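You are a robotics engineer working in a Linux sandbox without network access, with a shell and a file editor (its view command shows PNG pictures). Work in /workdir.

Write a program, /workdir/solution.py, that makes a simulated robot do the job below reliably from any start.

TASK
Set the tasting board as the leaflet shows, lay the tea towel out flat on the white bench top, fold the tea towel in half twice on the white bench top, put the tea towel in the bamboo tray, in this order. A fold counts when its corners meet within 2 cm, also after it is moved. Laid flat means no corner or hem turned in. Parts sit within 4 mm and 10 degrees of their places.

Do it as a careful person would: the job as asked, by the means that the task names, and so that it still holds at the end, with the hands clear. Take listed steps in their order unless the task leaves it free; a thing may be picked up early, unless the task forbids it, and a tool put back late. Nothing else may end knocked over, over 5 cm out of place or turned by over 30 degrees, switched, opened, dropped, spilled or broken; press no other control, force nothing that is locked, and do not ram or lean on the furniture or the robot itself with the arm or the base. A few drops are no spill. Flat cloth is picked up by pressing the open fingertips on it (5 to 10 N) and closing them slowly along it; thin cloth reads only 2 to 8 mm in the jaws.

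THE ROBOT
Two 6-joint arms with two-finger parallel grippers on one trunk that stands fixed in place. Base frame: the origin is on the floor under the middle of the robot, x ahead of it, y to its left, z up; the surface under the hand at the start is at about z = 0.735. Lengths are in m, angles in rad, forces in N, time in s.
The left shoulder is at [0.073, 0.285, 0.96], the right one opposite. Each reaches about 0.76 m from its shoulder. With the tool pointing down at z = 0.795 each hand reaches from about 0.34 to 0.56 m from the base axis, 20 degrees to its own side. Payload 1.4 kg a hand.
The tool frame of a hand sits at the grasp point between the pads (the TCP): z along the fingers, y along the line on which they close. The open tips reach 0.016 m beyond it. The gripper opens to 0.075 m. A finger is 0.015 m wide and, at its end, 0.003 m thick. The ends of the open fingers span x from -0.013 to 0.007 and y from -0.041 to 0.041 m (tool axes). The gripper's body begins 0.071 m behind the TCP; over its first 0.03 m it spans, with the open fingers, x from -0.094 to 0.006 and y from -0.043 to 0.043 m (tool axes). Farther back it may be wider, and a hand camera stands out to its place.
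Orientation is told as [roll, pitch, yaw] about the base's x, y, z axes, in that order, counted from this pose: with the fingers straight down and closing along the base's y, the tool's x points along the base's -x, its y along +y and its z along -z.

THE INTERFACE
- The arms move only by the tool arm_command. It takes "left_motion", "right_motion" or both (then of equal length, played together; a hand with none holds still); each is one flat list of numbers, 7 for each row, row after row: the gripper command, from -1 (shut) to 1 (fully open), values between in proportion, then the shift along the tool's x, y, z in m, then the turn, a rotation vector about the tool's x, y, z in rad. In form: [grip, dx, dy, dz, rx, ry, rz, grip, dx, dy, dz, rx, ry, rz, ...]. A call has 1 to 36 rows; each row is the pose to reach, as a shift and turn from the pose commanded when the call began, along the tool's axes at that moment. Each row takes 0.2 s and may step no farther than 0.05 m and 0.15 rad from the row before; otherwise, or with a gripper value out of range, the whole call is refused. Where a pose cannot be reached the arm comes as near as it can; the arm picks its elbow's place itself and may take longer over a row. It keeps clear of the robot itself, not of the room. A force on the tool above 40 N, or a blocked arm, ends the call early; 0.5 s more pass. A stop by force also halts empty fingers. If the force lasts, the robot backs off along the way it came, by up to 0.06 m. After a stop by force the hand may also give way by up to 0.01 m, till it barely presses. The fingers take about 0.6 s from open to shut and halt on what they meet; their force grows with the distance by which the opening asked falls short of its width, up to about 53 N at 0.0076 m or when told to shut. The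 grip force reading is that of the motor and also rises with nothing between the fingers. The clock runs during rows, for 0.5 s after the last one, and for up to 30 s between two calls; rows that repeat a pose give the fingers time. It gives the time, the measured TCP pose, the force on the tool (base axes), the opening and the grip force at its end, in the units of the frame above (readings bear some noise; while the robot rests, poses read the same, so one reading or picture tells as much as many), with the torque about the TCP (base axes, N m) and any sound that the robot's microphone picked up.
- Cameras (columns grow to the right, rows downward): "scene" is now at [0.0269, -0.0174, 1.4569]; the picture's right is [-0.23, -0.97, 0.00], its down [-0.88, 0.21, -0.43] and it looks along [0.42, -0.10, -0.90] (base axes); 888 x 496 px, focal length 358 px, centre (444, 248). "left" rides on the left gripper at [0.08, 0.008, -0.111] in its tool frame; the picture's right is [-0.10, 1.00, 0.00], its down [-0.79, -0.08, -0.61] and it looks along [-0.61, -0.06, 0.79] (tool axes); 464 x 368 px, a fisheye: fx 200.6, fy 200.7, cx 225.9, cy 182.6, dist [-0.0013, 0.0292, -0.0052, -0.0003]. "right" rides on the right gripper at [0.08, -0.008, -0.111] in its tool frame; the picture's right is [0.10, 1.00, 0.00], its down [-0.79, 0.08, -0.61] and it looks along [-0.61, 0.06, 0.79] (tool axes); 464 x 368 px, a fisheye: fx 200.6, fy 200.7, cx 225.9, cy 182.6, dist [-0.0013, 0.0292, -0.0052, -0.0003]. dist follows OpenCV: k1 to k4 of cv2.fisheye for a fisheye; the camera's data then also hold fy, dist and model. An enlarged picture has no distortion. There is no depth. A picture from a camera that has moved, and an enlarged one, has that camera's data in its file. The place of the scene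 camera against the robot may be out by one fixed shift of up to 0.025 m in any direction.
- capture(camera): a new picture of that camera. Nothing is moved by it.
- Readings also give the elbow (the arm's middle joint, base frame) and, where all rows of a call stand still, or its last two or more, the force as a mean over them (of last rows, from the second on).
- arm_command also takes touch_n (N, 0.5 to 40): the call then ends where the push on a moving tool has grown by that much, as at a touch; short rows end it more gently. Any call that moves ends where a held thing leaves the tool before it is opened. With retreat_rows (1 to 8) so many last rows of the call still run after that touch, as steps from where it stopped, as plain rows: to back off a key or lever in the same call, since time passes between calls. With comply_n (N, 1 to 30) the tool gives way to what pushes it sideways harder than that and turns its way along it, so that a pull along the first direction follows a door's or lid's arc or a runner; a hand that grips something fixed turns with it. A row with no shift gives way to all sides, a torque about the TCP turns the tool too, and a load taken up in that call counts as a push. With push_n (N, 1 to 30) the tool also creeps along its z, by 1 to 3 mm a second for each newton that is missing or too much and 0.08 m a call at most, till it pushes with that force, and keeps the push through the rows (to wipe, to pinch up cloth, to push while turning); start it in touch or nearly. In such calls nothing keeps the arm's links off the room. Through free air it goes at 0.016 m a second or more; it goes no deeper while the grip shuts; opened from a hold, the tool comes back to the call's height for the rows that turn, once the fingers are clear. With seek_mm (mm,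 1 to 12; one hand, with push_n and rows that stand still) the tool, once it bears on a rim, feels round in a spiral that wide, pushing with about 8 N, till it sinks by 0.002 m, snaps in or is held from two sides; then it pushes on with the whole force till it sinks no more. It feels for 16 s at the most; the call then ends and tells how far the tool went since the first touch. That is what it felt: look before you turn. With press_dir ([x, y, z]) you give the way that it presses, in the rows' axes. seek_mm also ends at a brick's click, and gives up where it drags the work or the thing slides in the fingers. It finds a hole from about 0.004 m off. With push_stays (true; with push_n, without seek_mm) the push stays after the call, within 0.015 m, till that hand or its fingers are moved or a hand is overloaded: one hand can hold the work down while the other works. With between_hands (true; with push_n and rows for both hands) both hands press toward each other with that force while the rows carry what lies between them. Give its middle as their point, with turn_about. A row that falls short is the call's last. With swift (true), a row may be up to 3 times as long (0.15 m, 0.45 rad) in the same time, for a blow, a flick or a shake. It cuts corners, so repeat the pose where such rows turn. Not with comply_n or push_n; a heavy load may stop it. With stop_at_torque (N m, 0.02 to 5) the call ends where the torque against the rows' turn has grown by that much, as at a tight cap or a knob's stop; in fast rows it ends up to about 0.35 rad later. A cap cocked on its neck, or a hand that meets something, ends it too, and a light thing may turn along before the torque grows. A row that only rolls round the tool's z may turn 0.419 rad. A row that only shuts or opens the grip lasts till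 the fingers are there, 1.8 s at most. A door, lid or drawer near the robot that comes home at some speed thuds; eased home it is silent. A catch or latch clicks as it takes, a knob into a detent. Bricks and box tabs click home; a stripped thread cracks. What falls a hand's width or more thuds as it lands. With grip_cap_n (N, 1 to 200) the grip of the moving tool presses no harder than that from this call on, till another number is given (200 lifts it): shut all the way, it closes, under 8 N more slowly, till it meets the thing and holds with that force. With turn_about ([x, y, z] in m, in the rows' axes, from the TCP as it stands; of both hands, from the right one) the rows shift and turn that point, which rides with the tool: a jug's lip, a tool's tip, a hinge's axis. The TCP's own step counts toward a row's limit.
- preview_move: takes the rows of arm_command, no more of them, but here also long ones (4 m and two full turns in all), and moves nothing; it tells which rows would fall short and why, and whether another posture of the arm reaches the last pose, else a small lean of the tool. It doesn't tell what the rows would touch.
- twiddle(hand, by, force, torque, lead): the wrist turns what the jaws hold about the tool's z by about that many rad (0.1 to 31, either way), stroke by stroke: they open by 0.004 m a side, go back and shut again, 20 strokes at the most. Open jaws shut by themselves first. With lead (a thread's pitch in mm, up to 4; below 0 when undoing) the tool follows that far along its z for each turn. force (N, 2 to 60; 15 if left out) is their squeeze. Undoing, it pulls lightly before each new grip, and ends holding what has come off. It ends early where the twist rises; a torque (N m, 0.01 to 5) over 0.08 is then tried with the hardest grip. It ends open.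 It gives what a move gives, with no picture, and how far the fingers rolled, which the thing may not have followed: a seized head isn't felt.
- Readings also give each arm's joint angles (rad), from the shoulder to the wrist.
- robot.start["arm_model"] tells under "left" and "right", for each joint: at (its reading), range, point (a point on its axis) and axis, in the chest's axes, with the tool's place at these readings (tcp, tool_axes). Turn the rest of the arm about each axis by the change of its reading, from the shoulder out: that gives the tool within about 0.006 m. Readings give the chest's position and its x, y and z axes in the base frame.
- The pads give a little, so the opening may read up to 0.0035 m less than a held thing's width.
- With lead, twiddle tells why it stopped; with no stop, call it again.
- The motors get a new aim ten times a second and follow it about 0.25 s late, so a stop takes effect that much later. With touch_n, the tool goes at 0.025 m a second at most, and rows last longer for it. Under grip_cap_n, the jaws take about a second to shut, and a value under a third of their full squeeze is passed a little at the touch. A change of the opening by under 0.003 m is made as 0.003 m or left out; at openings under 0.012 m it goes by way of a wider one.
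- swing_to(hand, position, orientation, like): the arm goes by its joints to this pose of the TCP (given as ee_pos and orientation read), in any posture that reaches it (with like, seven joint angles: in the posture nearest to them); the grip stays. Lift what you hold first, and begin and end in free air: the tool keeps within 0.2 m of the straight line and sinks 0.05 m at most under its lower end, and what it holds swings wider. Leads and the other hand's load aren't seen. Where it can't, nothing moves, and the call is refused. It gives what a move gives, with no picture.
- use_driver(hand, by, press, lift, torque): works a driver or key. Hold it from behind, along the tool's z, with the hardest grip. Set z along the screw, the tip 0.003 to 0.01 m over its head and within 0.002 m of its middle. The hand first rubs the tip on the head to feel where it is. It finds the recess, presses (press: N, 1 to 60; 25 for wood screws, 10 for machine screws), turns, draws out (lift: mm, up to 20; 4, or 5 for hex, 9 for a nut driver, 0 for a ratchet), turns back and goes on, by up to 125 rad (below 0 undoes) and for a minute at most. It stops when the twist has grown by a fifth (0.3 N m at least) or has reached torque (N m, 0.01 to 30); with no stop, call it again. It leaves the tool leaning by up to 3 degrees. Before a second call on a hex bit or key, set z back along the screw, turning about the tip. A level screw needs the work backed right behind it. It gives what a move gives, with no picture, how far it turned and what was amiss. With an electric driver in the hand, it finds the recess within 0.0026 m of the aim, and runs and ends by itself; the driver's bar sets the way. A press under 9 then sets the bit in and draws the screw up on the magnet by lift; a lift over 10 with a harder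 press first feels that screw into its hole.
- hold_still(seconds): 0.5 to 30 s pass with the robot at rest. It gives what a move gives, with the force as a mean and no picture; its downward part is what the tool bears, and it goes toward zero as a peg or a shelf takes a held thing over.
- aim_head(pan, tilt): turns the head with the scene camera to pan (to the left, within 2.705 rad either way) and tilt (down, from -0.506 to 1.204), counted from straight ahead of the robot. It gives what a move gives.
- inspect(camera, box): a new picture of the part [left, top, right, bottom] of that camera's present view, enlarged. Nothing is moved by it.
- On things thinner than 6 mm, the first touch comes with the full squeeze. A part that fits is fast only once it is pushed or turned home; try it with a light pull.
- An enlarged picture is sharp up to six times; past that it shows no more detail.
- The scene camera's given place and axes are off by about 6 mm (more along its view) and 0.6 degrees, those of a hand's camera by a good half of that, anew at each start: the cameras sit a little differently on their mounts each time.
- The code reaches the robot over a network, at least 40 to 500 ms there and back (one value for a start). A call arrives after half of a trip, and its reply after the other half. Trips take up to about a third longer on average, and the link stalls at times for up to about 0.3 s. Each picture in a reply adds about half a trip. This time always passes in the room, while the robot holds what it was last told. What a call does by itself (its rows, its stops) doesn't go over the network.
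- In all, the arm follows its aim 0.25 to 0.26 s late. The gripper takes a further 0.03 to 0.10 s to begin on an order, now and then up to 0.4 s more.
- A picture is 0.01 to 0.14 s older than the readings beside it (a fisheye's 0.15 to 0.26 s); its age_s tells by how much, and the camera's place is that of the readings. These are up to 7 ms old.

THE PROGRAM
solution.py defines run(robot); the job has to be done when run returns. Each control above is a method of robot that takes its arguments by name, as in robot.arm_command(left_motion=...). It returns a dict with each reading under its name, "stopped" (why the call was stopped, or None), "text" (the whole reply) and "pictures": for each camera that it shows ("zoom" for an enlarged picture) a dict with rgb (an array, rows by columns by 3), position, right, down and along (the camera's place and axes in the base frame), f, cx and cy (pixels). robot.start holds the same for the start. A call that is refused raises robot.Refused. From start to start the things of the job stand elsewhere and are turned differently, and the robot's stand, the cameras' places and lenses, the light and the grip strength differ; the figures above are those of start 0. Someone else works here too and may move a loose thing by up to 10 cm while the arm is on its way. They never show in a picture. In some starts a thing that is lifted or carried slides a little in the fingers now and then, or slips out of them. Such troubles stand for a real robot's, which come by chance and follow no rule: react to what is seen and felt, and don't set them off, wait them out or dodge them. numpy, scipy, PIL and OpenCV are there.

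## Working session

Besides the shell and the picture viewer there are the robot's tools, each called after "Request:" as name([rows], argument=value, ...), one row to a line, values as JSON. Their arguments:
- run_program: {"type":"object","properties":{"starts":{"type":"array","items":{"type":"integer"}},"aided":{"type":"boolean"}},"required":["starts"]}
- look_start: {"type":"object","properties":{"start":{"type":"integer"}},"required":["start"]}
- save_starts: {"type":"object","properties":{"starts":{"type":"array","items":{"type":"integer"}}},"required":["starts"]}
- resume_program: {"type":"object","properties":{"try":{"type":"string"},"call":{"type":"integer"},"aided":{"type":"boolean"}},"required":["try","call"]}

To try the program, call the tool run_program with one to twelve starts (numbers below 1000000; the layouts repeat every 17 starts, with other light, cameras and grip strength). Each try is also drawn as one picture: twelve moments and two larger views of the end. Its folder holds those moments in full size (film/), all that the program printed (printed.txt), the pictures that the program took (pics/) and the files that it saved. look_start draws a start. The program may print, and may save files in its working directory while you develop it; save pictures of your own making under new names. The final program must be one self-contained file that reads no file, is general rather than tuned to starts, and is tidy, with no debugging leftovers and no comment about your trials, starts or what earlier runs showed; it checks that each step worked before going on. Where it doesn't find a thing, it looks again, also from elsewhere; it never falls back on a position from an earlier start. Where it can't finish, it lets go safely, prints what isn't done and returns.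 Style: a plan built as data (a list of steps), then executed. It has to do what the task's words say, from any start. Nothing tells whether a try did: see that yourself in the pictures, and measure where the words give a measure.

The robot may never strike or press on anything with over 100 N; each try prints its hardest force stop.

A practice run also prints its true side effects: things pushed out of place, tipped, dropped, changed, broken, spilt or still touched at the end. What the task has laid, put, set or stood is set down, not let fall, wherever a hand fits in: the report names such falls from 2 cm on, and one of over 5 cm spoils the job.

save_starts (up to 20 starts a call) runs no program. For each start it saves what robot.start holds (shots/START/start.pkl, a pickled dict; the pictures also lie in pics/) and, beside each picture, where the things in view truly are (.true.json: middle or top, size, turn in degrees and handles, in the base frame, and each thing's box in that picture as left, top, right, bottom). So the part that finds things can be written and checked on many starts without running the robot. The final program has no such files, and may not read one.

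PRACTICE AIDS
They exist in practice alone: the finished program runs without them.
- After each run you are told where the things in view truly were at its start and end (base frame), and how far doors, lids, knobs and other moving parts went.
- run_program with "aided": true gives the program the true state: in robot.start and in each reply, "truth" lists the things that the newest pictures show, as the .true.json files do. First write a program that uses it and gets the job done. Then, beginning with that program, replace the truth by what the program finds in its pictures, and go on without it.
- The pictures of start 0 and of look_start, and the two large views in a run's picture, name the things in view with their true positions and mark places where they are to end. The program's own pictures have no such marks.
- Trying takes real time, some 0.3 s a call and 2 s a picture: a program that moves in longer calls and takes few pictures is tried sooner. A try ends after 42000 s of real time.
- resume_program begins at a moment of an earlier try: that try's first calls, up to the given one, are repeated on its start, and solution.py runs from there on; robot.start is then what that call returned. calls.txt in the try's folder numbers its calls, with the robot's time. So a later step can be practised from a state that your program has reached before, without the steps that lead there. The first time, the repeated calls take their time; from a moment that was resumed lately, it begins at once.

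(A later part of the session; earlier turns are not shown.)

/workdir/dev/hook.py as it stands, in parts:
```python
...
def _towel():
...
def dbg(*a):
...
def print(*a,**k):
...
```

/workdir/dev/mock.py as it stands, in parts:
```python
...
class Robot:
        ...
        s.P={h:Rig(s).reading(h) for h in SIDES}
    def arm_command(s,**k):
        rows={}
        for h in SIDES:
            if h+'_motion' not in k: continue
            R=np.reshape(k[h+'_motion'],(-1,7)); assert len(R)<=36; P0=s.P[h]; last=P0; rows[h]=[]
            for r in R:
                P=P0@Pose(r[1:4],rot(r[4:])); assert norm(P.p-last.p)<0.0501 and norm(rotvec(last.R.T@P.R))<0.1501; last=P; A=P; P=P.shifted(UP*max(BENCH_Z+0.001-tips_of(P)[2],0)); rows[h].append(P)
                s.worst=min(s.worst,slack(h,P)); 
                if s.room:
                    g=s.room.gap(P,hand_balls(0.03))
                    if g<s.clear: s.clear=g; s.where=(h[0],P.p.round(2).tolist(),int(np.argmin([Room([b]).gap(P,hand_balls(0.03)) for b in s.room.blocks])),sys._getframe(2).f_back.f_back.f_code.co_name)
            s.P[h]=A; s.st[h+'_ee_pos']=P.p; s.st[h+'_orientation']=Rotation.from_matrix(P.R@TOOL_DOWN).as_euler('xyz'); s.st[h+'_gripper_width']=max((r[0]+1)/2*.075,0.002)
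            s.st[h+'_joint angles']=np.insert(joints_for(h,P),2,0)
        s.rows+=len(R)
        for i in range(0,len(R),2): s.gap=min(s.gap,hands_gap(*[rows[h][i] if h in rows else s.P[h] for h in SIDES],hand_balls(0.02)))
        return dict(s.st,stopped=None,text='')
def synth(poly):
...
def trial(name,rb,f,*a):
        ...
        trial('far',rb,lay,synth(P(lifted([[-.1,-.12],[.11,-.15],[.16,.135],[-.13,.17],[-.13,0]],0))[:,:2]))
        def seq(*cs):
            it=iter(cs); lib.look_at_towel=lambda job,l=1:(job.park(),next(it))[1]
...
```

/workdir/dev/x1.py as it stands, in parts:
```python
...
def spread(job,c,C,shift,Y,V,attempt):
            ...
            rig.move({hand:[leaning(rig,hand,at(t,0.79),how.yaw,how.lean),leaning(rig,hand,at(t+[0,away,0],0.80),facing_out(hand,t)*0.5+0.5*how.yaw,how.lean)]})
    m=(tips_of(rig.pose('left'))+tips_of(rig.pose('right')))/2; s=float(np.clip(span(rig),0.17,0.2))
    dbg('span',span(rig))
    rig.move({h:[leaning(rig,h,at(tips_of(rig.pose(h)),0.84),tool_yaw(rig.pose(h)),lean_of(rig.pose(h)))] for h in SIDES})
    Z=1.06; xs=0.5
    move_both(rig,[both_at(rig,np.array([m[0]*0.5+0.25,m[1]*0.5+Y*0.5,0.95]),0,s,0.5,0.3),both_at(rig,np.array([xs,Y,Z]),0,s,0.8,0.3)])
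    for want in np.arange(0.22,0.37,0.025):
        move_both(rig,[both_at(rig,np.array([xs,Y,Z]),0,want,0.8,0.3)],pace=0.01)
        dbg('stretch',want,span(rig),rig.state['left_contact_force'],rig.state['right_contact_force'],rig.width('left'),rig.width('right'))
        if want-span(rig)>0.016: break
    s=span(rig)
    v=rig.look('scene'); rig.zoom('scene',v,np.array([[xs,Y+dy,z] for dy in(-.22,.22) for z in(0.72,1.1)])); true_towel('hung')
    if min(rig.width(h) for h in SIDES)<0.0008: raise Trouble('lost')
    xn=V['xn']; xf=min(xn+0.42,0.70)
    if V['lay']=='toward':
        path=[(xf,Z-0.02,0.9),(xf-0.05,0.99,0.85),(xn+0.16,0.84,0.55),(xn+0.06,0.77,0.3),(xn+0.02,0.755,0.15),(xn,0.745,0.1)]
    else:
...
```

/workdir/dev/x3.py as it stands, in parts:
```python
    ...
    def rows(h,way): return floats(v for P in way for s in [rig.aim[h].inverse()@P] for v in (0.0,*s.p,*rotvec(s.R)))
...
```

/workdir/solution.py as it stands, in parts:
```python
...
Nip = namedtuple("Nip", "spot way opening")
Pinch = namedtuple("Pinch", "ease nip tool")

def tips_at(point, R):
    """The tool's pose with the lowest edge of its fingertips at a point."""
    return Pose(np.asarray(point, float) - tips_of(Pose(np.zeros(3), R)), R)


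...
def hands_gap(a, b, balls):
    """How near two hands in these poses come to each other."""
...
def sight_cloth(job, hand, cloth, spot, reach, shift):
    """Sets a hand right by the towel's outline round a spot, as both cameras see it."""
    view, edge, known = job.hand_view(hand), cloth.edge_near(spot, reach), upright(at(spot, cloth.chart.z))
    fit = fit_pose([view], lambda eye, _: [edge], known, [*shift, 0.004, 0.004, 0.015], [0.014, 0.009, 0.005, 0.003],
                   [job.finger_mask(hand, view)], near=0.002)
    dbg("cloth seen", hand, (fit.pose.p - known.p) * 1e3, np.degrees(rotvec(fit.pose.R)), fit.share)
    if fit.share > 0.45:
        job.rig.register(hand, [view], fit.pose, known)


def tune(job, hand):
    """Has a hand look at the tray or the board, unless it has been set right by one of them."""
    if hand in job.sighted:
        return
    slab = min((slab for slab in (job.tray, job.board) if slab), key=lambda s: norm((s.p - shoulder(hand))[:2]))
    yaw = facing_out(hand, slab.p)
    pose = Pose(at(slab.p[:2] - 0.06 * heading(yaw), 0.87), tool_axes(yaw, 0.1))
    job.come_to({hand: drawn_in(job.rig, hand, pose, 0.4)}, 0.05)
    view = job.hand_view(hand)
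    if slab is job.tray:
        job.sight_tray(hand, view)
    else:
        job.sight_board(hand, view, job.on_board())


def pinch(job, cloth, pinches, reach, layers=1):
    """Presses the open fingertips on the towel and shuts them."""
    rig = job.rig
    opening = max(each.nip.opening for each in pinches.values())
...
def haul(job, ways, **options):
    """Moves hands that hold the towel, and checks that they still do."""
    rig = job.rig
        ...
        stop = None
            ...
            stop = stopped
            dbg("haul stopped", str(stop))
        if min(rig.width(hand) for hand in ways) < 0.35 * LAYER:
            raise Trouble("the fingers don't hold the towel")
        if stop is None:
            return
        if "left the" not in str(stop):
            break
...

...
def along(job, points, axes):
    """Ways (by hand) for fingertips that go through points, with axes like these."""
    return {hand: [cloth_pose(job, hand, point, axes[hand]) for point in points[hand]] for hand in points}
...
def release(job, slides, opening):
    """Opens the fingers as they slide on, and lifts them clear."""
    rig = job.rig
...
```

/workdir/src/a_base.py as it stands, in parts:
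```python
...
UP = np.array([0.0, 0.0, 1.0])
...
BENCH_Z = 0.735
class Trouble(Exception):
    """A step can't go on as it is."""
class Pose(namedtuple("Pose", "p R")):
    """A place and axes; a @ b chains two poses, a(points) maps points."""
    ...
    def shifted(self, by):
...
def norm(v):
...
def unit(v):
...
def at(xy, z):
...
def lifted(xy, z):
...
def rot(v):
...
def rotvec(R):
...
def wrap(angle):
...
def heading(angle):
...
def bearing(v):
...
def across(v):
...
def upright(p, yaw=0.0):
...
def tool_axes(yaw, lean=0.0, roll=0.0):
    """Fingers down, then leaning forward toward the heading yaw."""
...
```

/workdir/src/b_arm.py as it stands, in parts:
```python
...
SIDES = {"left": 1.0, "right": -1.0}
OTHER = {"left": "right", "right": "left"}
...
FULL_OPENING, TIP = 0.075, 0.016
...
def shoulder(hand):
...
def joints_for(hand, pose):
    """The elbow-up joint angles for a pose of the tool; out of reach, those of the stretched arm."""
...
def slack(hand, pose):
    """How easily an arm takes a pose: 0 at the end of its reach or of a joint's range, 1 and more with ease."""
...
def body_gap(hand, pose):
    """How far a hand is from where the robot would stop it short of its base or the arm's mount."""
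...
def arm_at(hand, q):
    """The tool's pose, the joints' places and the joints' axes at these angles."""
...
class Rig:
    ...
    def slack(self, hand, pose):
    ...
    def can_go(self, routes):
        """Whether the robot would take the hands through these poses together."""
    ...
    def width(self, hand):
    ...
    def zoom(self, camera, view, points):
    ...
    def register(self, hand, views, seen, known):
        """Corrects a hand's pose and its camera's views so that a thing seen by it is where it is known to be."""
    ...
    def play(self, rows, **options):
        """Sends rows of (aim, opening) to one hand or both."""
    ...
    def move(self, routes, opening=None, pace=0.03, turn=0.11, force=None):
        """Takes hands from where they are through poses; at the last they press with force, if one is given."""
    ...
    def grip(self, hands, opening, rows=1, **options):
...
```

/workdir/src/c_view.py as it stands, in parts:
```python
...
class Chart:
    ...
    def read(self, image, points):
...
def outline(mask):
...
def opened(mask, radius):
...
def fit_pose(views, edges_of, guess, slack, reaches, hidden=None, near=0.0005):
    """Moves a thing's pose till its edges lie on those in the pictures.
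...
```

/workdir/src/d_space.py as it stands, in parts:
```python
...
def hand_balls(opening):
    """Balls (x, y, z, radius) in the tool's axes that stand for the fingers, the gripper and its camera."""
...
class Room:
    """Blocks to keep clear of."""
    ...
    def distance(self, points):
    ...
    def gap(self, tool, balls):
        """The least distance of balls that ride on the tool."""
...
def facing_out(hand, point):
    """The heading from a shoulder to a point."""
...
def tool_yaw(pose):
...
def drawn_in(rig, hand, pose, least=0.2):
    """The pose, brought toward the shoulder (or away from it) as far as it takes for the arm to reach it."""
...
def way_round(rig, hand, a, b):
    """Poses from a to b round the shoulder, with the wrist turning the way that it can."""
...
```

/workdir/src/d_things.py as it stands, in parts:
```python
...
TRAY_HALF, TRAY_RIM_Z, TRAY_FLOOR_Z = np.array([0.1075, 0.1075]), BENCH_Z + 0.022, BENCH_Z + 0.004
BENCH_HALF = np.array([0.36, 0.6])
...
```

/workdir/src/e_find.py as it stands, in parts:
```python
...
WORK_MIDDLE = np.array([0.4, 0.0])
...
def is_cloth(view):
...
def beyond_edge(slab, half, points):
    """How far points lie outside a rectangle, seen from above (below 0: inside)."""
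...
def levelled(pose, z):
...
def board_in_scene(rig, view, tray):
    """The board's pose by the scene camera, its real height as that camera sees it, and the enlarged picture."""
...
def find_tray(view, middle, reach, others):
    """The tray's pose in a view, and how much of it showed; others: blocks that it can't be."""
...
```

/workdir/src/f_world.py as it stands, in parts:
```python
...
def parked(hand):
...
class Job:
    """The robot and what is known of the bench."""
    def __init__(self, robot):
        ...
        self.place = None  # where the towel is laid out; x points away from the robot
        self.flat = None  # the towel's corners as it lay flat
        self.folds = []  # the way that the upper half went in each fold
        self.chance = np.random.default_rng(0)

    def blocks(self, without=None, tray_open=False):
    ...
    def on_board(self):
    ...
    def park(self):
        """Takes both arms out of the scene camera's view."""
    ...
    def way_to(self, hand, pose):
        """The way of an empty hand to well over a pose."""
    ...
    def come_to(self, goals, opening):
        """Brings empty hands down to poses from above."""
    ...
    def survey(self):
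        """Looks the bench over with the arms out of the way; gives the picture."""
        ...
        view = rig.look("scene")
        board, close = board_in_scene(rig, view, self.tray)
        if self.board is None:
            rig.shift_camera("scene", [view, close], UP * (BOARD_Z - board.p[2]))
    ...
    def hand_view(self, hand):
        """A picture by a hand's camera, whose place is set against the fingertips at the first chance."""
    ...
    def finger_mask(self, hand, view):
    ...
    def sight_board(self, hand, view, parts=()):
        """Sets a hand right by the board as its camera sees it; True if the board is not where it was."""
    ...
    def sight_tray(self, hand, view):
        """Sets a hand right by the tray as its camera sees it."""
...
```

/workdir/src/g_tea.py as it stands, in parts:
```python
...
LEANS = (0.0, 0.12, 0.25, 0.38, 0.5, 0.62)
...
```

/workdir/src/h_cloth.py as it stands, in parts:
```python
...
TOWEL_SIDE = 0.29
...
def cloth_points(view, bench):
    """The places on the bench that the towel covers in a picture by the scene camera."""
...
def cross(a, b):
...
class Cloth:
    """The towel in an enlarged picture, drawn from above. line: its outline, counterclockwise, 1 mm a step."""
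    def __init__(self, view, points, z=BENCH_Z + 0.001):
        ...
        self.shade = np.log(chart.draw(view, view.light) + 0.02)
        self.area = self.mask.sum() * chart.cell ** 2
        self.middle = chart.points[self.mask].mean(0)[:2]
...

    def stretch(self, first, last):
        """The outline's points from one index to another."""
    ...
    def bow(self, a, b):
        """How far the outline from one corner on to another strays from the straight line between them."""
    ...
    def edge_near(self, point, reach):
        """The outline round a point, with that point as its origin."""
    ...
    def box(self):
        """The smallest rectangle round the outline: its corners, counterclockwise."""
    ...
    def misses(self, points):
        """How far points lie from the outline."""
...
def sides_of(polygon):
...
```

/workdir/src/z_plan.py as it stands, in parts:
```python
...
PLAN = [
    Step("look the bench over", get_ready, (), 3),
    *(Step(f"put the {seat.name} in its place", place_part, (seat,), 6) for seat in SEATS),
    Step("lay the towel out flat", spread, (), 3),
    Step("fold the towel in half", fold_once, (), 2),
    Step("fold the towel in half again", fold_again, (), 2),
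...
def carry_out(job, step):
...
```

```bash
cd /workdir; python3 - <<'E'
s=open('src/f_world.py').read()
s=s.replace('''        board, close = board_in_scene(rig, view, self.tray)
''','''        if self.tray is None:
            tray, score = find_tray(view, WORK_MIDDLE, 0.75, [])
            self.tray = levelled(tray, BENCH_Z) if score > 0.75 else None
        board, close = board_in_scene(rig, view, self.tray)
''')
s=s.replace('''        self.flat = None  # the towel's corners as it lay flat
        self.folds = []  # the way that the upper half went in each fold
''','''        self.folds = []  # for each fold, the way from its crease to the loose edges
''')
open('src/f_world.py','w').write(s)

s=open('src/h_cloth.py').read()
s=s.replace('''        self.area = self.mask.sum()''','''        self.depth = ndimage.distance_transform_edt(self.mask).astype(np.float32) * chart.cell
        self.area = self.mask.sum()''')
s=s.replace('''    def stretch(self, first, last):''','''    def inset(self, point, depth):
        """The nearest place to a point that lies so far inside the outline."""
        places = self.chart.points[np.abs(self.depth - depth) < self.chart.cell][:, :2]
        return places[np.argmin(norm(places - point))]

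    def depth_at(self, points):
        return self.chart.read(self.depth, points)

    def stretch(self, first, last):''')
open('src/h_cloth.py','w').write(s)
E
cat > src/i_hands.py <<'E'
# ---------------------------------------------------------------- holding cloth

LAYER = 0.0018  # what a pinched layer reads in the jaws

# A place to pinch: the spot between the fingertips, the way from the inner finger to the outer one, the opening,
# and what a turn from the best way costs.
Nip = namedtuple("Nip", "spot way opening cost")
Pinch = namedtuple("Pinch", "ease nip tool")


def tips_at(point, R):
    """The tool's pose with the lowest edge of its fingertips at a point."""
    return Pose(np.asarray(point, float) - tips_of(Pose(np.zeros(3), R)), R)


def tips_of(pose):
    return pose([0.0065 * np.clip(-4 * pose.R[2, 0], -1, 1), 0, TIP])


def arms_gap(poses, balls):
    """How much room the two hands, and the forearms behind them, leave each other in these poses."""
    left, right = (poses[hand](balls[::2, :3]) for hand in SIDES)
    hands = (norm(left[:, None] - right) - balls[::2, 3:] - balls[::2, 3]).min()
    left, right = (np.linspace(*arm_at(hand, joints_for(hand, poses[hand]))[1][[2, 4]], 7) for hand in SIDES)
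    return min(hands - 0.035, norm(left[:, None] - right).min() - 0.13)


def pinch_options(job, room, hand, nips):
    """The ways for a hand to pinch at one of these nips, the best first."""
    balls, options = hand_balls(nips[0].opening), []
    for nip, half, lean in itertools.product(nips, (0, np.pi), LEANS):
        yaw = wrap(bearing(nip.way) + np.pi / 2 + half)
        tool = tips_at(at(nip.spot, BENCH_Z + 0.001), tool_axes(yaw, lean))
        reach = job.rig.slack(hand, tool)
        reach = min(reach, job.rig.slack(hand, tool.shifted(0.05 * UP)) + 0.15) / 0.6 if reach > 0 else 0.0
        clear = room.gap(tool, balls) / 0.012 if reach > 0 else 0.0
        if clear > 0.1:
            cost = 0.4 * lean ** 2 + nip.cost + 0.12 * abs(wrap(yaw - facing_out(hand, nip.spot)))
            cost += sum(0.3 for who, tried in job.failed
                        if who == hand and norm(tried.p - tool.p) < 0.015 and norm(rotvec(tried.R.T @ tool.R)) < 0.2)
            options.append(Pinch(min(reach, clear, 1.0) - cost, nip, tool))
    return sorted(options, key=lambda option: -option.ease)


def plan_pinches(job, nips, tray_open=False):
    """The best pinches among these nips (by hand) that leave the arms room for each other; None if there are none."""
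    if not all(nips.values()):
        return None
    room, balls = Room(job.blocks(tray_open=tray_open)), hand_balls(0.03)
    options = [pinch_options(job, room, hand, each)[:16] for hand, each in nips.items()]
    for choice in sorted(itertools.product(*options), key=lambda pinches: -sum(each.ease for each in pinches)):
        pinches = dict(zip(nips, choice))
        if len(choice) == 1 or arms_gap({hand: each.tool for hand, each in pinches.items()}, balls) > 0:
            return pinches
    return None


def ease_of(pinches):
    return min(each.ease for each in pinches.values()) if pinches else -9.0


def can_pinch(job, pinches):
    """Whether the robot would bring the hands to these pinches and let them press."""
    return job.rig.can_go({hand: job.way_to(hand, each.tool) + [each.tool.shifted(by * UP) for by in (0.04, 0.0, -0.02)]
                           for hand, each in pinches.items()})


def sight_cloth(job, hand, cloth, spot, reach, shift):
    """Sets a hand right by the towel's outline round a spot, as both cameras see it."""
    view, edge, known = job.hand_view(hand), cloth.edge_near(spot, reach), upright(at(spot, cloth.chart.z))
    hidden = job.finger_mask(hand, view) + opened((view.light < 0.3) & ~is_cloth(view), 2)
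    fit = fit_pose([view], lambda eye, _: [edge], known, [*shift, 0.004, 0.004, 0.015], [0.014, 0.009, 0.005, 0.003],
                   [hidden], near=0.002)
    dbg("cloth seen", hand, (fit.pose.p - known.p) * 1e3, np.degrees(rotvec(fit.pose.R)), fit.share)
    if fit.share > 0.45:
        job.rig.register(hand, [view], fit.pose, known)


def tune(job, hand):
    """Has a hand look at the tray or the board, unless it has been set right by one of them."""
    if hand in job.sighted:
        return
    slab = min((slab for slab in (job.tray, job.board) if slab), key=lambda s: norm((s.p - shoulder(hand))[:2]))
    yaw = facing_out(hand, slab.p)
    pose = Pose(at(slab.p[:2] - 0.06 * heading(yaw), 0.87), tool_axes(yaw, 0.1))
    job.come_to({hand: drawn_in(job.rig, hand, pose, 0.4)}, 0.05)
    view = job.hand_view(hand)
    if slab is job.tray:
        job.sight_tray(hand, view)
    else:
        job.sight_board(hand, view, job.on_board())


def pinch(job, cloth, pinches, reach, layers=1):
    """Presses the open fingertips on the towel and shuts them."""
    rig = job.rig
    job.failed += [(hand, each.tool) for hand, each in pinches.items()]
    opening = max(each.nip.opening for each in pinches.values())
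    job.come_to({hand: drawn_in(rig, hand, each.tool.shifted(0.035 * UP), 0.05) for hand, each in pinches.items()}, opening)
    for hand, each in pinches.items():
        sight_cloth(job, hand, cloth, each.nip.spot, reach, [0.007, 0.007, 0.003])
    astray = dict(pinches)
    for attempt in range(3):
        ways = {}
        for hand, each in astray.items():
            miss = at(rig.pose(hand).p - each.tool.p, 0) * (attempt > 0)
            aim = each.tool.shifted(-0.6 * miss)
            ways[hand] = [rig.pose(hand).shifted(0.015 * UP)] * (attempt > 0) + [aim.shifted(0.016 * UP), aim]
        rig.move(ways, pace=0.012, force=-V["force"] * UP)
        for hand, each in list(astray.items()):
            sunk = each.tool.p[2] + 0.001 * (layers - 1) - rig.pose(hand).p[2]
            rig.offset[hand] = rig.offset[hand] + sunk * UP
            sight_cloth(job, hand, cloth, each.nip.spot, reach, [0.005, 0.005, 0.0005])
            dbg("pressed", hand, sunk * 1e3, (rig.pose(hand).p - each.tool.p) * 1e3, rig.state[hand + "_contact_force"])
            if norm((rig.pose(hand).p - each.tool.p)[:2]) < 0.0035:
                del astray[hand]
        if not astray:
            break
    dbg("TRUE", "pressed")
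    rig.grip(pinches, 0.0, rows=V["rows"], grip_cap_n=200)
    rig.grip(pinches, 0.0, rows=2)
    dbg("TRUE", "shut")
    haul(job, {hand: [rig.pose(hand).shifted(0.015 * UP)] for hand in pinches}, pace=0.008)
    dbg("TRUE", "lifted")
    del job.failed[-len(pinches):]


def haul(job, ways, **options):
    """Moves hands that hold the towel, and checks that they still do."""
    rig = job.rig
    for _ in range(4):
        stop = None
        try:
            rig.move(ways, **options)
        except Stopped as stopped:
            stop = stopped
            dbg("haul stopped", str(stop))
        if min(rig.width(hand) for hand in ways) < 0.35 * LAYER:
            raise Trouble("the fingers don't hold the towel")
        if stop is None:
            return
        if "left the" not in str(stop):
            break
        hand, way = next(iter(ways.items()))
        passed = np.argmin([norm(pose.p - rig.pose(hand).p) for pose in way])
        ways = {hand: way[min(passed + 1, len(way) - 1):] for hand, way in ways.items()}
    raise stop


HOLDING_BALLS = hand_balls(0.03)
HOLDING_TRIALS = sorted((abs(tilt) + 2 * abs(turn), tilt, turn)
                        for tilt in np.arange(-4, 12) * 0.12 for turn in np.arange(-5, 6) * 0.25)


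def holding_at(job, room, hand, point, R, limit=np.inf):
    """The strain and the pose of a hand with its fingertips at a point and axes as like R as the arm can have them."""
    axis, best = -at(across(heading(facing_out(hand, point))), 0), (limit, None)
    for cost, tilt, turn in HOLDING_TRIALS:
        if cost >= best[0]:
            break
        pose = tips_at(point, rot(axis * tilt) @ rot(UP * turn) @ R)
        cost += 3 * max(0.5 - job.rig.slack(hand, pose), 0)
        if cost < best[0]:
            low = (pose(HOLDING_BALLS[:, :3])[:, 2] - HOLDING_BALLS[:, 3])[HOLDING_BALLS[:, 2] < -0.04].min()
            cost += 150 * (max(0.012 - room.gap(pose, HOLDING_BALLS), 0) + max(TRAY_RIM_Z + 0.005 - low, 0))
            best = min(best, (cost, pose), key=lambda option: option[0])
    return best


def along(job, points, axes):
    """Ways (by hand) for fingertips that go through points, with axes like these."""
    room = Room(job.blocks(tray_open=True))
    return {hand: [holding_at(job, room, hand, point, axes[hand])[1] for point in points[hand]] for hand in points}


def trail(goal, way, length, drag):
    """The points through which hanging cloth of a length is laid down so that it trails, ending at the goal."""
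    return [goal - at(way, 0) * (length + drag) * share + UP * (rise * length + over)
            for share, rise, over in ((1, 1, 0.03), (0.93, 0.95, 0.003), (0.7, 0.66, 0), (0.45, 0.36, 0.002),
                                      (0.2, 0.09, 0.005), (0, 0, 0.006))]


def release(job, slides, opening):
    """Opens the fingers as they slide on, and lifts them clear."""
    rig = job.rig
    rig.move({hand: [rig.pose(hand).shifted(at(slide, 0))] for hand, slide in slides.items()}, opening, pace=0.008)
    rig.grip(slides, opening, rows=2)
    dbg("TRUE", "opened")
    lift_off(job, slides)


def lift_off(job, hands):
    rig = job.rig
    rig.move({hand: [job.over(hand, rig.pose(hand), rig.pose(hand).p[2] + 0.05, 0.02)] for hand in hands}, pace=0.015)


def smooth_out(job, outward, opening):
    """Undoes the pinches: presses the held corners on the bench and opens the fingers as they stroke outward."""
    rig = job.rig
    down = {hand: rig.pose(hand).shifted(at(-V["back"] * way, BENCH_Z + 0.001 - tips_of(rig.pose(hand))[2]))
            for hand, way in outward.items()}
    rig.move({hand: [pose] for hand, pose in down.items()}, pace=0.005, force=-V["press"] * UP)
    dbg("TRUE", "down")
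    for hand in outward:
        dbg("pic", job.hand_view(hand) and 0)
    shares = np.arange(1, 6) / 5
    rig.play({hand: [(rig.aim[hand].shifted(at(way, 0) * share * (opening / 2 + V["back"] + V["stroke"])), share * opening)
                     for share in shares] for hand, way in outward.items()})
    dbg("TRUE", "opened")
    for hand in outward:
        dbg("pic", job.hand_view(hand) and 0)
    lift_off(job, outward)
E
cat > src/j_towel.py <<'E'
# ---------------------------------------------------------------- spreading, folding and putting away the towel

SQUARE = np.array([[-1, -1], [1, -1], [1, 1], [-1, 1]])  # near right, far right, far left, near left
HEM = 0.008  # how far inside the towel's edge the fingertips stand


def look_at_towel(job, layers=1):
    view = job.survey()
    points = cloth_points(view, job.bench)
    close = job.rig.zoom("scene", view, np.concatenate([points + 0.03 * way for way in (*np.eye(3), *-np.eye(3))]))
    dbg("TRUE", "look")
    return Cloth(close, points, BENCH_Z + 0.001 * layers)


def border_of(corners):
    return np.concatenate([np.linspace(a, b, 6, endpoint=False) for a, b in zip(corners, np.roll(corners, -1, 0))])


def choose_place(job):
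    """The pose for the flat towel that has the most room round it and its corners in easy reach."""
    room, half = Room(job.blocks()), TOWEL_SIDE / 2
    rim = border_of(SQUARE * half)
    run_up = np.linspace([half + 0.05, -half], [half + 0.05, half], 6)

    def cost(place):
        border, corners = place(lifted(rim, 0.0)), place(lifted(SQUARE * half, 0.0))
        reach = norm((corners - [shoulder(hand) for hand in ("right", "right", "left", "left")])[:, :2])
        shortfalls = [0.08 - room.distance(border).min(), 0.04 - room.distance(place(lifted(run_up, 0.0))).min(),
                      0.06 + beyond_edge(job.bench, BENCH_HALF, corners).max(), 0.3 - corners[:, 0].min(),
                      reach.max() - 0.52, 0.1 * abs(place.yaw)]
        return np.maximum(shortfalls, 0) ** 2 @ [1.5, 0.5, 2, 1, 1, 1]

    return min((upright([x, y, BENCH_Z], yaw) for x in np.arange(0.36, 0.52, 0.01) for y in np.arange(-0.2, 0.4, 0.015)
                for yaw in np.arange(-4, 5) * 0.1), key=cost)


def corner_nips(cloth, point, along_edge, along_side):
    """The nips with the outer finger in a corner, from the directions of the edge to be held and of the other one."""
    outer, nips = cloth.inset(point, V["inset"]), []
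    side, opening = np.sign(cross(along_edge, along_side)), V["opening"]
    for angle in np.arange(-1, 8) * np.pi / 12:
        inward = heading(bearing(along_edge) + side * angle)
        if cloth.depth_at(outer + np.outer([0.5, 1], opening * inward)).min() > 0.6 * V["inset"]:
            nips.append(Nip(outer + opening / 2 * inward, -inward, opening, 0.5 * abs(angle - V["angle"])))
    return nips


def pair_worth(cloth, a, b):
    """How likely two corners, b next along the outline from a, are the ends of one hem."""
    apart = norm(a.point - b.point)
    length = min(apart / TOWEL_SIDE, 1.0) if apart < 1.12 * TOWEL_SIDE else 0.3
    return (a.trust + 0.1) * (b.trust + 0.1) * length / (1 + min(cloth.bow(a, b) / 0.04, 1.5))


def choose_corners(job, cloth, doubt):
    """Pinches at the two corners that promise to open the towel most; doubt mixes the choice up."""
    corners = [corner._replace(trust=corner.trust * math.exp(doubt * job.chance.normal())) for corner in cloth.corners()]
    pairs = sorted(itertools.permutations(corners, 2), key=lambda pair: -pair_worth(cloth, *pair))
    best = (0.0, None)
    for a, b in pairs[:14]:
        worth = pair_worth(cloth, a, b)
        if worth < best[0]:
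            break
        nips = [corner_nips(cloth, a.point, a.ahead, a.back), corner_nips(cloth, b.point, b.back, b.ahead)]
        for hands, edge in ((("left", "right"), a.point - b.point), (("right", "left"), b.point - a.point)):
            turn = abs(wrap(bearing(edge) - np.pi / 2))
            pinches = plan_pinches(job, dict(zip(hands, nips))) if turn < 1.75 else None
            merit = worth * np.clip(ease_of(pinches) + 0.5 - 0.25 * turn, 0.05, 1.0)
            if pinches and merit > best[0] and can_pinch(job, pinches):
                best = (merit, pinches, a.trust, b.trust)
    if best[1] is None:
        raise Trouble("no two corners of the towel are in reach")
    dbg("pair", best[0], *best[2:], *[(h, p.nip.spot.round(3).tolist(), round(tool_yaw(p.tool), 2), round(p.ease, 2)) for h, p in best[1].items()])
    return best[1]


def held_edge(points):
    """The middle between the hands' points, and the way from the right one to the left one."""
    return (points["left"] + points["right"]) / 2, (points["left"] - points["right"])[:2]


def side_by_side(middles, edge):
    return {hand: [middle + side / 2 * at(edge, 0) for middle in middles] for hand, side in SIDES.items()}


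def lift_by_edge(job, pinches, high, turn):
    """Lifts the held edge till its middle is at a point, turning it on the way; gives the hands' axes there."""
    middle, edge = held_edge({hand: tips_of(job.rig.pose(hand)) for hand in SIDES})
    ways = {hand: [] for hand in SIDES}
    for share, rise in ((0.05, 0.25), (0.25, 0.6), (0.6, 0.9), (1.0, 1.0)):
        spin, point = rot(UP * turn * share), middle + (high - middle) * [share, share, rise]
        step = along(job, side_by_side([point], spin @ at(edge, 0)), {hand: spin @ pinches[hand].tool.R for hand in SIDES})
        ways = {hand: way + step[hand] for hand, way in ways.items()}
    haul(job, ways)
    return {hand: way[-1].R for hand, way in ways.items()}


def hang_and_lay(job, cloth, pinches):
    """Lifts the towel by two corners, stretches it between them and trails it down onto its place."""
    rig, place = job.rig, job.place
    pinch(job, cloth, pinches, 0.07)
    middle, edge = held_edge({hand: tips_of(rig.pose(hand)) for hand in SIDES})
    way = place.R[:, 0] * np.sign(cross(edge, cloth.middle - middle[:2]))
    turn = wrap(bearing(place.R[:, 1]) - bearing(edge))
    high = at(place.p, BENCH_Z + 1.08 * TOWEL_SIDE)
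    axes, apart = lift_by_edge(job, pinches, high, turn), norm(edge)
    for wanted in np.arange(apart + 0.012, 1.4 * TOWEL_SIDE, 0.02):
        haul(job, along(job, side_by_side([high], wanted * place.R[:, 1]), axes), pace=0.01)
        apart = norm(tips_of(rig.pose("left")) - tips_of(rig.pose("right")))
        dbg("stretch", wanted, apart, rig.width("left"), rig.width("right"))
        if wanted - apart > 0.012:
            break
    dbg("TRUE", "hung")
    for hand in SIDES:
        dbg("pic", job.hand_view(hand) and 0)
    axes = {hand: rot(UP * turn) @ tool_axes(tool_yaw(pinches[hand].tool), 0.1) for hand in SIDES}
    goal = place.p + way * (TOWEL_SIDE / 2 - 0.02) + V["height"] * UP
    ways = along(job, side_by_side(trail(goal, way, TOWEL_SIDE, V["drag"]), (apart - 0.005) * place.R[:, 1]), axes)
    dbg("lay", way, np.degrees(turn), [[round(float(rig.slack(h, p)), 1) for p in w] for h, w in ways.items()])
    haul(job, {hand: way[:1] for hand, way in ways.items()})
    rig.grip(SIDES, 0.0, rows=3)
    haul(job, {hand: way[1:] for hand, way in ways.items()}, pace=0.025)
    dbg("TRUE", "laid")
    outward = {hand: (rot(UP * turn) @ at(pinches[hand].nip.way, 0))[:2] for hand in SIDES}
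    if V["press"]:
        smooth_out(job, {hand: unit(out + V["forward"] * way[:2]) for hand, out in outward.items()}, V["opening"])
    else:
        release(job, {hand: V["stroke"] * out for hand, out in outward.items()}, V["opening"])


def lies_flat(cloth):
    quad = cloth.quad()
    sides, diagonals = sides_of(quad), norm(quad[:2] - quad[2:])
    dbg("flat?", cloth.area, sides, diagonals, cloth.misses(quad))
    return (np.all(np.abs(sides - TOWEL_SIDE) < 0.03) and np.ptp(sides) < 0.018 and np.ptp(diagonals) < 0.025
            and cloth.misses(quad).max() < V["miss"] and cloth.area > 0.96 * sides[:2].prod())


def spread(job):
    """Lays the towel out flat."""
    job.survey()
    for hand in SIDES:
        tune(job, hand)
    for attempt in range(12):
        cloth = look_at_towel(job)
        job.place = choose_place(job)
        if next_round(lies_flat(cloth)):
            job.folds = []
            return
        hang_and_lay(job, cloth, choose_corners(job, cloth, 0.1 * min(attempt, 4)))
    raise Trouble("the towel doesn't come out flat")


def crease_pinches(job, ends, opening):
    """Pinches at both ends of a line across the towel, closing across that line."""
    line = unit(ends[1] - ends[0])
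    nips = [[Nip(end + side * HEM * line, across(line), opening, 0.0)] for end, side in zip(ends, (1, -1))]
    return max((plan_pinches(job, dict(zip(hands, nips))) for hands in itertools.permutations(SIDES)), key=ease_of)


def plan_lay(job, pinches, length, next_ease):
    """Where to trail the doubled towel down: the middle of its crease, the turn, and the way that the crease goes."""
    room, solid = Room(job.blocks(tray_open=True)), Room(job.blocks())
    start, edge = held_edge({hand: at(each.nip.spot, BENCH_Z) for hand, each in pinches.items()})
    options = []
    for turn, side, dx, dy in itertools.product(np.arange(-6, 7) * np.pi / 12, (1, -1), (-0.09, -0.06, -0.03, 0), (-0.06, -0.03, 0, 0.03, 0.06)):
        line = rot(UP * turn) @ at(edge, 0)
        way, middle = side * at(across(unit(line)), 0), job.place.p + [dx, dy, 0]
        goal = middle + way * length / 2
        corners = np.array([goal - back * way + end * (line / 2 + HEM * unit(line))
                            for back, end in ((0, -1), (0, 1), (length + 0.04, 1), (length + 0.04, -1))])
        cost = 40 * max(0.04 - solid.distance(border_of(corners)).min(), 0) + 0.1 * abs(turn) + norm(goal - start)
        cost += 40 * max(0.03 + beyond_edge(job.bench, BENCH_HALF, corners).max(), 0)
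        options.append((cost, turn, goal, way, line, middle))
    best = (6.0, None)
    for cost, turn, goal, way, line, middle in sorted(options, key=lambda option: option[0]):
        for point in trail(goal, way, length, V["fold_drag"])[::-5]:
            poses = {}
            for hand, (tips,) in side_by_side([point], line).items():
                strain, poses[hand] = holding_at(job, room, hand, tips, rot(UP * turn) @ pinches[hand].tool.R, 2 * (best[0] - cost))
                cost += strain / 2
            if not all(poses.values()) or arms_gap(poses, HOLDING_BALLS) < 0:
                break
        else:
            cost += 2 * (1 - next_ease(middle[:2], way[:2], unit(line[:2])))
            best = min(best, (cost, (goal, turn, way)), key=lambda option: option[0])
    if best[1] is None:
        raise Trouble("there is no room in reach for folding the towel")
    dbg("lay plan", best[0], best[1][0], np.degrees(best[1][1]), best[1][2])
    return best[1]


def fold_by_crease(job, cloth, pinches, length, layers, next_ease):
    """Lifts the towel by the line of its crease, so that the halves hang together, and trails them down."""
    rig = job.rig
    goal, turn, way = plan_lay(job, pinches, length, next_ease)
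    pinch(job, cloth, pinches, 0.2, layers)
    points = trail(goal + V["fold_height"] * UP, way, length, V["fold_drag"])
    middle, _ = held_edge({hand: tips_of(rig.pose(hand)) for hand in SIDES})
    lift_by_edge(job, pinches, at(middle, points[0][2]), 0.0)
    dbg("TRUE", "hung")
    lift_by_edge(job, pinches, points[0], turn)
    rig.grip(SIDES, 0.0, rows=3)
    _, edge = held_edge({hand: tips_of(rig.pose(hand)) for hand in SIDES})
    edge = rot(UP * turn) @ at(held_edge({hand: each.nip.spot for hand, each in pinches.items()})[1], 0)
    haul(job, along(job, side_by_side(points[1:], edge), {hand: rot(UP * turn) @ pinches[hand].tool.R for hand in SIDES}), pace=0.02)
    dbg("TRUE", "laid")
    for hand in SIDES:
        dbg("pic", job.hand_view(hand) and 0)
    release(job, {hand: V["fold_slide"] * way for hand in SIDES}, 0.024)
    job.folds = [(rot(UP * turn) @ at(fold, 0))[:2] for fold in job.folds] + [-way[:2]]


def midlines(quad):
    """The two lines that halve a rectangle, the shorter first."""
    middles = (quad + np.roll(quad, -1, 0)) / 2
    return sorted((middles[0::2], middles[1::2]), key=lambda ends: norm(ends[0] - ends[1]))


def fold_once(job):
    cloth = look_at_towel(job)
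    job.place = job.place or choose_place(job)
    pinches = max((crease_pinches(job, ends, V["fold_opening"]) for ends in midlines(cloth.quad())), key=ease_of)
    if not pinches:
        raise Trouble("the towel's sides are out of reach")

    def next_ease(middle, way, line):
        return ease_of(crease_pinches(job, [middle + side * TOWEL_SIDE / 4 * way for side in (1, -1)], V["second_opening"]))

    fold_by_crease(job, cloth, pinches, TOWEL_SIDE / 2, 1, next_ease)
    cloth = look_at_towel(job, 2)
    dbg("FOLD1", sides_of(cloth.quad()), sides_of(cloth.box()), cloth.misses(cloth.quad()))


def stack_nips(corner, inward, opening):
    """The nips at the corner where the towel's four corners lie on each other."""
    outer = corner + V["stack_inset"] * inward
    return [Nip(outer + opening / 2 * way, -way, opening, 0.5 * abs(turn))
            for turn in np.arange(-2, 3) * 0.3 for way in [heading(bearing(inward) + turn)]]


def fold_again(job):
    cloth = look_at_towel(job, 2)
    V.update(force=V["second_force"])
    pinches = crease_pinches(job, midlines(cloth.quad())[0], V["second_opening"])
    if not pinches:
        raise Trouble("the towel's middle is out of reach")
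    _, edge = held_edge({hand: each.nip.spot for hand, each in pinches.items()})
    loose = np.sign(job.folds[0] @ edge)

    def next_ease(middle, way, line):
        out = unit(loose * line - way)
        corner = middle + out * TOWEL_SIDE / 4 * math.sqrt(2)
        toward = out @ unit(job.tray.p[:2] - middle)
        return ease_of(plan_pinches(job, {"left": stack_nips(corner, -out, V["stack_opening"])[2:3]})) - 0.5 * (1 - toward)

    fold_by_crease(job, cloth, pinches, TOWEL_SIDE / 2, 2, next_ease)
    cloth = look_at_towel(job, 4)
    dbg("FOLD2", sides_of(cloth.quad()), sides_of(cloth.box()), cloth.misses(cloth.quad()))


def put_in_tray(job):
    """Takes the towel by its four corners and draws it over the rim into the tray."""
    rig, hand = job.rig, "left"
    cloth = look_at_towel(job, 4)
    V.update(force=V["stack_force"])
    quad = cloth.quad()
    middle, corner = quad.mean(0), quad[np.argmax(quad @ sum(job.folds))]
    out = unit(corner - middle)
    pinches = plan_pinches(job, {hand: stack_nips(corner, -out, V["stack_opening"])})
    if not pinches:
        raise Trouble("the folded towel is out of reach")
    tool, room, options = pinches[hand].tool, Room(job.blocks(tray_open=True)), []
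    reach, length = norm(pinches[hand].nip.spot - middle), 2 * norm(corner - middle)
    for quarter in range(4):
        way = heading(job.tray.yaw + (quarter + 0.5) * np.pi / 2)
        turn = wrap(bearing(way) - bearing(out))
        goal, R = at(job.tray.p[:2] + reach * way, TRAY_FLOOR_Z + 0.006), tool_axes(tool_yaw(tool) + turn, 0.1)
        strain = holding_at(job, room, hand, goal, R)[0] + holding_at(job, room, hand, trail(goal, way, length, 0)[0], R)[0]
        options.append((strain + 0.5 * abs(turn) - way @ unit(job.tray.p[:2] - middle), goal, way, R))
    _, goal, way, R = min(options, key=lambda option: option[0])
    pinch(job, cloth, pinches, 0.12, 4)
    start = tips_of(rig.pose(hand))
    if V["carry"] == "hang":
        points = trail(goal, way, length - 0.03, 0.0)
        points[0][2] += 0.015
        up = at(start - 0.5 * length * at(out, 0), points[0][2])
        haul(job, along(job, {hand: [start + [0.2, 0.2, 0.5] * (up - start), up]}, {hand: tool.R}), pace=0.025)
        dbg("TRUE", "up")
        haul(job, along(job, {hand: points[:1]}, {hand: R}), pace=0.025)
        rig.grip([hand], 0.0, rows=3)
    else:
        height = TRAY_RIM_Z + V["carry"]
        points = [at(goal[:2] - back * way, z) for back, z in ((0.2, height), (0.1, height), (0.03, TRAY_RIM_Z + 0.01), (0, goal[2]))]
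        haul(job, along(job, {hand: [at(start, height)]}, {hand: tool.R}), pace=0.02)
        dbg("TRUE", "up")
    haul(job, along(job, {hand: points}, {hand: R}), pace=0.015)
    dbg("TRUE", "down")
    dbg("pic", job.hand_view(hand) and 0)
    release(job, {hand: 0.008 * way}, 0.024)
    look_at_towel(job, 4)


def put_cloth_down(job, hands):
    """Lowers whatever these hands still hold of the towel onto the bench, and lets it go."""
    rig = job.rig
    holding = [hand for hand in hands if rig.width(hand) > 0.35 * LAYER and rig.pose(hand).p[2] > BENCH_Z + 0.05]
    if len(holding) == 1:
        empty = OTHER[holding[0]]
        rig.grip([empty], 0.036)
        rig.move({empty: way_round(rig, empty, rig.pose(empty), parked(empty))})
    if holding:
        tips = {hand: tips_of(rig.pose(hand)) for hand in holding}
        middle = sum(tips.values()) / len(tips)
        over = at(job.place.p + 0.07 * job.place.R[:, 0], max(middle[2], BENCH_Z + 0.1))
        down = at(job.place.p - 0.1 * job.place.R[:, 0], BENCH_Z + 0.025)
        points = {hand: [p + at(tip - middle, 0) for p in (over, (over + down) / 2, down)] for hand, tip in tips.items()}
        rig.move(along(job, points, {hand: tool_axes(tool_yaw(rig.pose(hand)), 0.1) for hand in holding}))
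    release(job, {hand: np.zeros(2) for hand in holding or hands}, 0.036)
E
cd dev; cat > x2.py <<'E'
import os
START=int(os.getcwd().rsplit('start',1)[1].split('_')[0]) if 'start' in os.getcwd() else 0
H=np.pi/2
V=dict(force=7.0,rows=4,inset=0.007,opening=0.036,angle=H/2,drag=0.04,height=0.004,press=4.0,back=0.008,stroke=0.008,forward=0.0,miss=0.008,
  fold_opening=0.036,fold_drag=0.03,fold_height=0.003,fold_slide=0.02,second_opening=0.04,second_force=7.0,
  stack_inset=0.016,stack_opening=0.04,stack_force=7.0,carry=0.03,tea=True,least=4,most=8)
exec(open('/workdir/dev/variants.py').read())
V.update(VARIANTS.get(START,{}))
_R=dict(n=0,rng=np.random.default_rng(START))
def next_round(flat):
    n=_R['n']; _R['n']+=1
    if flat and n>=V['least'] or n>=V['most']: return True
    if ROUNDS:
        k=(START+n)%len(ROUNDS); V.update(ROUNDS[k]); dbg('ROUND',k,ROUNDS[k])
    return False
def main(robot):
    job=Job(robot); dbg('V',START,V)
    for step in PLAN:
        if step.action is place_part and not V['tea']: continue
        dbg('STEP',step.name)
        ok=carry_out(job,step._replace(tries=8) if step.action is spread else step)
        t=_towel()
        if t and step.action in (spread,fold_once,fold_again,put_in_tray):
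            C=np.array(t['own_corners']); print(step.action.__name__,ok,t.get('lies_open'),(np.sort(norm(C[:,None]-C)[np.triu_indices(4,1)])*1000).round().astype(int))
        if not ok: break
E
cat > variants.py <<'E'
def _r(angle,opening,press,back,stroke,forward=0.0,height=0.004): return dict(angle=angle,opening=opening,press=press,back=back,stroke=stroke,forward=forward,height=height)
ROUNDS=[_r(H/2,.036,4,.008,.008),_r(0,.036,4,.008,.008,0.5),_r(H/2,.028,4,.0,.015),_r(H,.036,4,.008,.008),_r(H/2,.036,0,0,0.0,height=0.012),_r(0,.028,4,.008,.018),_r(H/2,.036,4,.016,.018)]
VARIANTS={
 1:dict(),
 2:dict(carry='hang',fold_slide=0.0),
 3:dict(second_force=12,stack_force=12,fold_opening=0.028),
 4:dict(second_opening=0.055,stack_opening=0.055,carry='hang'),
 5:dict(second_opening=0.03,stack_opening=0.03,fold_opening=0.028,carry=0.05),
 6:dict(second_force=4,stack_force=4,fold_height=0.01),
 7:dict(second_opening=0.055,stack_opening=0.055,second_force=12,stack_force=12,fold_slide=0.035),
 10:dict(stack_inset=0.025,fold_drag=0.01),
 11:dict(stack_inset=0.008,carry='hang',fold_height=0.01,fold_slide=0.0),
 13:dict(second_force=18,stack_force=18,carry=0.05),
 14:dict(fold_opening=0.022,stack_inset=0.0,stack_opening=0.05),
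 15:dict(rows=8,carry='hang'),
}
VARIANTS={k+170:v for k,v in VARIANTS.items()}
E
python3 - <<'E'
s=open('mock.py').read()
s=s.replace("    def arm_command(s,**k):","    def preview_move(s,**k): return dict(text='')\n    def arm_command(s,**k):")
s=s.replace("hands_gap(*[rows[h][i] if h in rows else s.P[h] for h in SIDES],hand_balls(0.02))","arms_gap({h:rows[h][i] if h in rows else s.P[h] for h in SIDES},hand_balls(0.02))")
s=s.replace("s.worst=min(s.worst,slack(h,P));","s.worst=min(s.worst,slack(h,P),body_gap(h,A)/0.015);")
s=s[:s.index("        def seq(*cs)")]+'''        L={}; pl=plan_lay
        def spy(*a): L['p']=pl(*a); return L['p']
        lib.plan_lay=spy
        def laid(w): g,t,way=L['p']; u=across(way[:2]); return synth(np.array([g[:2]-b*way[:2]+e*w*u for b,e in ((0,-1),(0,1),(h,1),(h,-1))]))
        def seq(*cs):
            it=iter(cs); lib.look_at_towel=lambda job,l=1:(job.park(),next(it)())[1]
        seq(lambda:synth(rect(-h,h,-h,h)),lambda:laid(h)); trial('f1',rb,fold_once,job)
        if job.folds: print((L['p'][0][:2]).round(2),round(np.degrees(L['p'][1])),end=' '); c=laid(h); seq(lambda:c,lambda:laid(h/2)); trial('f2',rb,fold_again,job)
        if len(job.folds)==2: print((L['p'][0][:2]).round(2),round(np.degrees(L['p'][1])),end=' '); c=laid(h/2); seq(lambda:c,lambda:c); trial('tray',rb,put_in_tray,job)
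        lib.plan_lay=pl; print()
'''
s=s.replace("{r}]'","{r} {time.time()-t:.0f}s]'")
open('mock.py','w').write(s)
E
python3 build.py x2.py; time python3 mock.py 171 172 173 174 175 176 177 178 180 181 183 184 185
```

```text
2325 lines
171 [ 0.41  -0.065] 0.0 heap[slack 0.31 gap -3 clear -14 ('r', [0.52, -0.26, 0.75], 3, 'hang_and_lay') 1s] far[slack 0.13 gap 50 clear -12 ('r', [0.54, -0.28, 0.75], 3, 'hang_and_lay') 0s] f1[slack 0.07 gap 39 clear 26  1s] [ 0.48 -0.06] 0 f2[slack 0.06 gap -35 clear 25  2s] [ 0.28 -0.05] -75 tray[slack 0.92 gap 395 clear 8  0s] 
172 [ 0.45  -0.005] 0.0 heap[slack 0.31 gap -3 clear -2 ('l', [0.57, 0.2, 0.75], 5, 'hang_and_lay') 0s] far[slack 0.03 gap 70 clear 5  0s] f1[slack 0.08 gap 38 clear 43  3s] [ 0.49 -0.04] 0 f2[slack 0.07 gap -15 clear 24  1s] [ 0.32 -0.05] -75 tray[slack 0.41 gap 304 clear 13  0s] 
173 [0.44  0.055] 0.0 heap[slack 0.31 gap -3 clear -14 ('r', [0.56, -0.16, 0.75], 3, 'hang_and_lay') 1s] far[slack -0.02 gap 58 clear -12 ('r', [0.57, -0.16, 0.75], 3, 'hang_and_lay') 0s] f1[slack 0.10 gap 35 clear 39  1s] [0.34 0.04] 15 f2[slack 0.30 gap -28 clear 33  1s] [0.31 0.12] 75 tray[slack 0.46 gap 470 clear 12  0s] 
174 [0.43 0.01] 0.0 heap[slack 0.31 gap -3 clear -15 ('r', [0.55, -0.21, 0.75], 3, 'hang_and_lay') 0s] far[slack 0.17 gap 58 clear -7 ('r', [0.56, -0.21, 0.75], 3, 'hang_and_lay') 0s] f1[slack 0.09 gap 38 clear 21  2s] [0.49 0.05] 30 f2[slack 0.11 gap -11 clear 25  3s] [ 0.44 -0.02] 0 tray[slack 0.86 gap 352 clear 16  0s] 
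175 [0.4 0.1] 0.0 heap[slack 0.10 gap -4 clear -7 ('l', [0.27, 0.3, 0.75], 8, 'hang_and_lay') 1s] far[slack 0.30 gap 40 clear 5  0s] f1[slack -0.11 gap 38 clear 11  2s] [0.47 0.12] 15 f2[slack 0.06 gap -31 clear 17  3s] [ 0.39 -0.  ] 0 tray[slack -5.29 gap 384 clear 3  0s] 
176 [ 0.45 -0.02] 0.0 heap[slack 0.21 gap -3 clear -15 ('r', [0.56, -0.22, 0.75], 3, 'hang_and_lay') 1s] far[slack 0.07 gap 69 clear -14 ('r', [0.54, -0.22, 0.75], 13, 'hang_and_lay') 1s] f1[slack 0.10 gap 27 clear 33  1s] [0.4 0. ] -45 f2[slack 0.34 gap -11 clear 39  3s] [ 0.32 -0.01] -30 tray[slack 0.28 gap 367 clear 12  0s] 
177 [ 0.42 -0.05] 0.0 heap[slack 0.31 gap -3 clear 11  0s] far[slack 0.12 gap 53 clear 20  0s] f1[slack -0.13 gap 38 clear 65  3s] [ 0.46 -0.07] -15 f2[slack 0.33 gap -20 clear 17  2s] [ 0.29 -0.07] -60 tray[slack 0.35 gap 379 clear 13  0s] 
178 [0.39 0.28] -0.4 far[slack 0.30 gap 107 clear 2  0s] f1[slack 0.18 gap 112 clear 24  7s] [0.33 0.24] 60 f2[slack -0.13 gap 4 clear 32  1s] [0.4  0.27] 45 tray[slack 1.21 gap 526 clear 2  0s] 
180 [0.41 0.07] 0.0 heap[slack 0.31 gap 7 clear -15 ('r', [0.53, -0.14, 0.75], 3, 'hang_and_lay') 1s] far[slack 0.16 gap 46 clear -13 ('r', [0.53, -0.14, 0.75], 3, 'hang_and_lay') 0s] f1[slack 0.16 gap 38 clear -1 ('r', [0.4, -0.13, 0.75], 3, 'release') 1s] [0.44 0.  ] -30 f2[slack 0.29 gap -18 clear 29  1s] [ 0.28 -0.01] -45 tray[slack 1.21 gap 407 clear 14  0s] 
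181 [0.45  0.025] 0.0 heap[slack 0.31 gap -3 clear -14 ('r', [0.56, -0.2, 0.75], 3, 'hang_and_lay') 1s] far[slack 0.12 gap 70 clear -12 ('r', [0.57, -0.19, 0.75], 3, 'hang_and_lay') 0s] f1[slack 0.10 gap 28 clear 41  2s] [0.4  0.05] -45 f2[slack 0.33 gap -10 clear 35  3s] [ 0.38 -0.04] 15 tray[slack 0.34 gap 353 clear 7  0s] 
183 [ 0.46  -0.065] 0.1 heap[slack 0.31 gap -3 clear -7 ('l', [0.55, 0.15, 0.75], 8, 'hang_and_lay') 0s] far[slack 0.15 gap 69 clear -5 ('l', [0.56, 0.16, 0.75], 5, 'hang_and_lay') 0s] f1[slack 0.06 gap 34 clear 32  3s] [ 0.33 -0.02] -15 f2[slack 0.03 gap -33 clear 13  2s] [ 0.5  -0.03] -75 tray[slack 0.04 gap 325 clear 12  0s] 
184 [0.41  0.085] 0.0 heap[slack 9.00 gap 1000 clear 1000 no two corners of the towel are in reach 1s] far[slack 0.18 gap 127 clear -59 ('r', [0.53, -0.11, 0.75], 4, 'smooth_out') 1s] f1[slack 0.14 gap -32 clear -22 ('r', [0.42, -0.13, 0.91], 4, 'come_to') 2s] [ 0.4  -0.05] 15 f2[slack 0.95 gap -22 clear -7 ('r', [0.44, -0.15, 0.91], 4, 'come_to') 1s] [0.28 0.06] -15 tray[slack 1.20 gap 442 clear 12  0s] 
185 [0.42 0.01] 0.0 heap[slack 0.29 gap -3 clear -15 ('r', [0.54, -0.21, 0.75], 3, 'hang_and_lay') 1s] far[slack 0.10 gap 52 clear -8 ('r', [0.54, -0.19, 0.75], 3, 'hang_and_lay') 0s] f1[slack 0.10 gap 38 clear 32  2s] [0.46 0.03] 15 f2[slack 0.09 gap -15 clear 19  3s] [ 0.4  -0.02] 15 tray[slack 0.84 gap 323 clear 16  0s] 
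real	1m27.196s
user	1m25.647s
sys	0m0.466s
```

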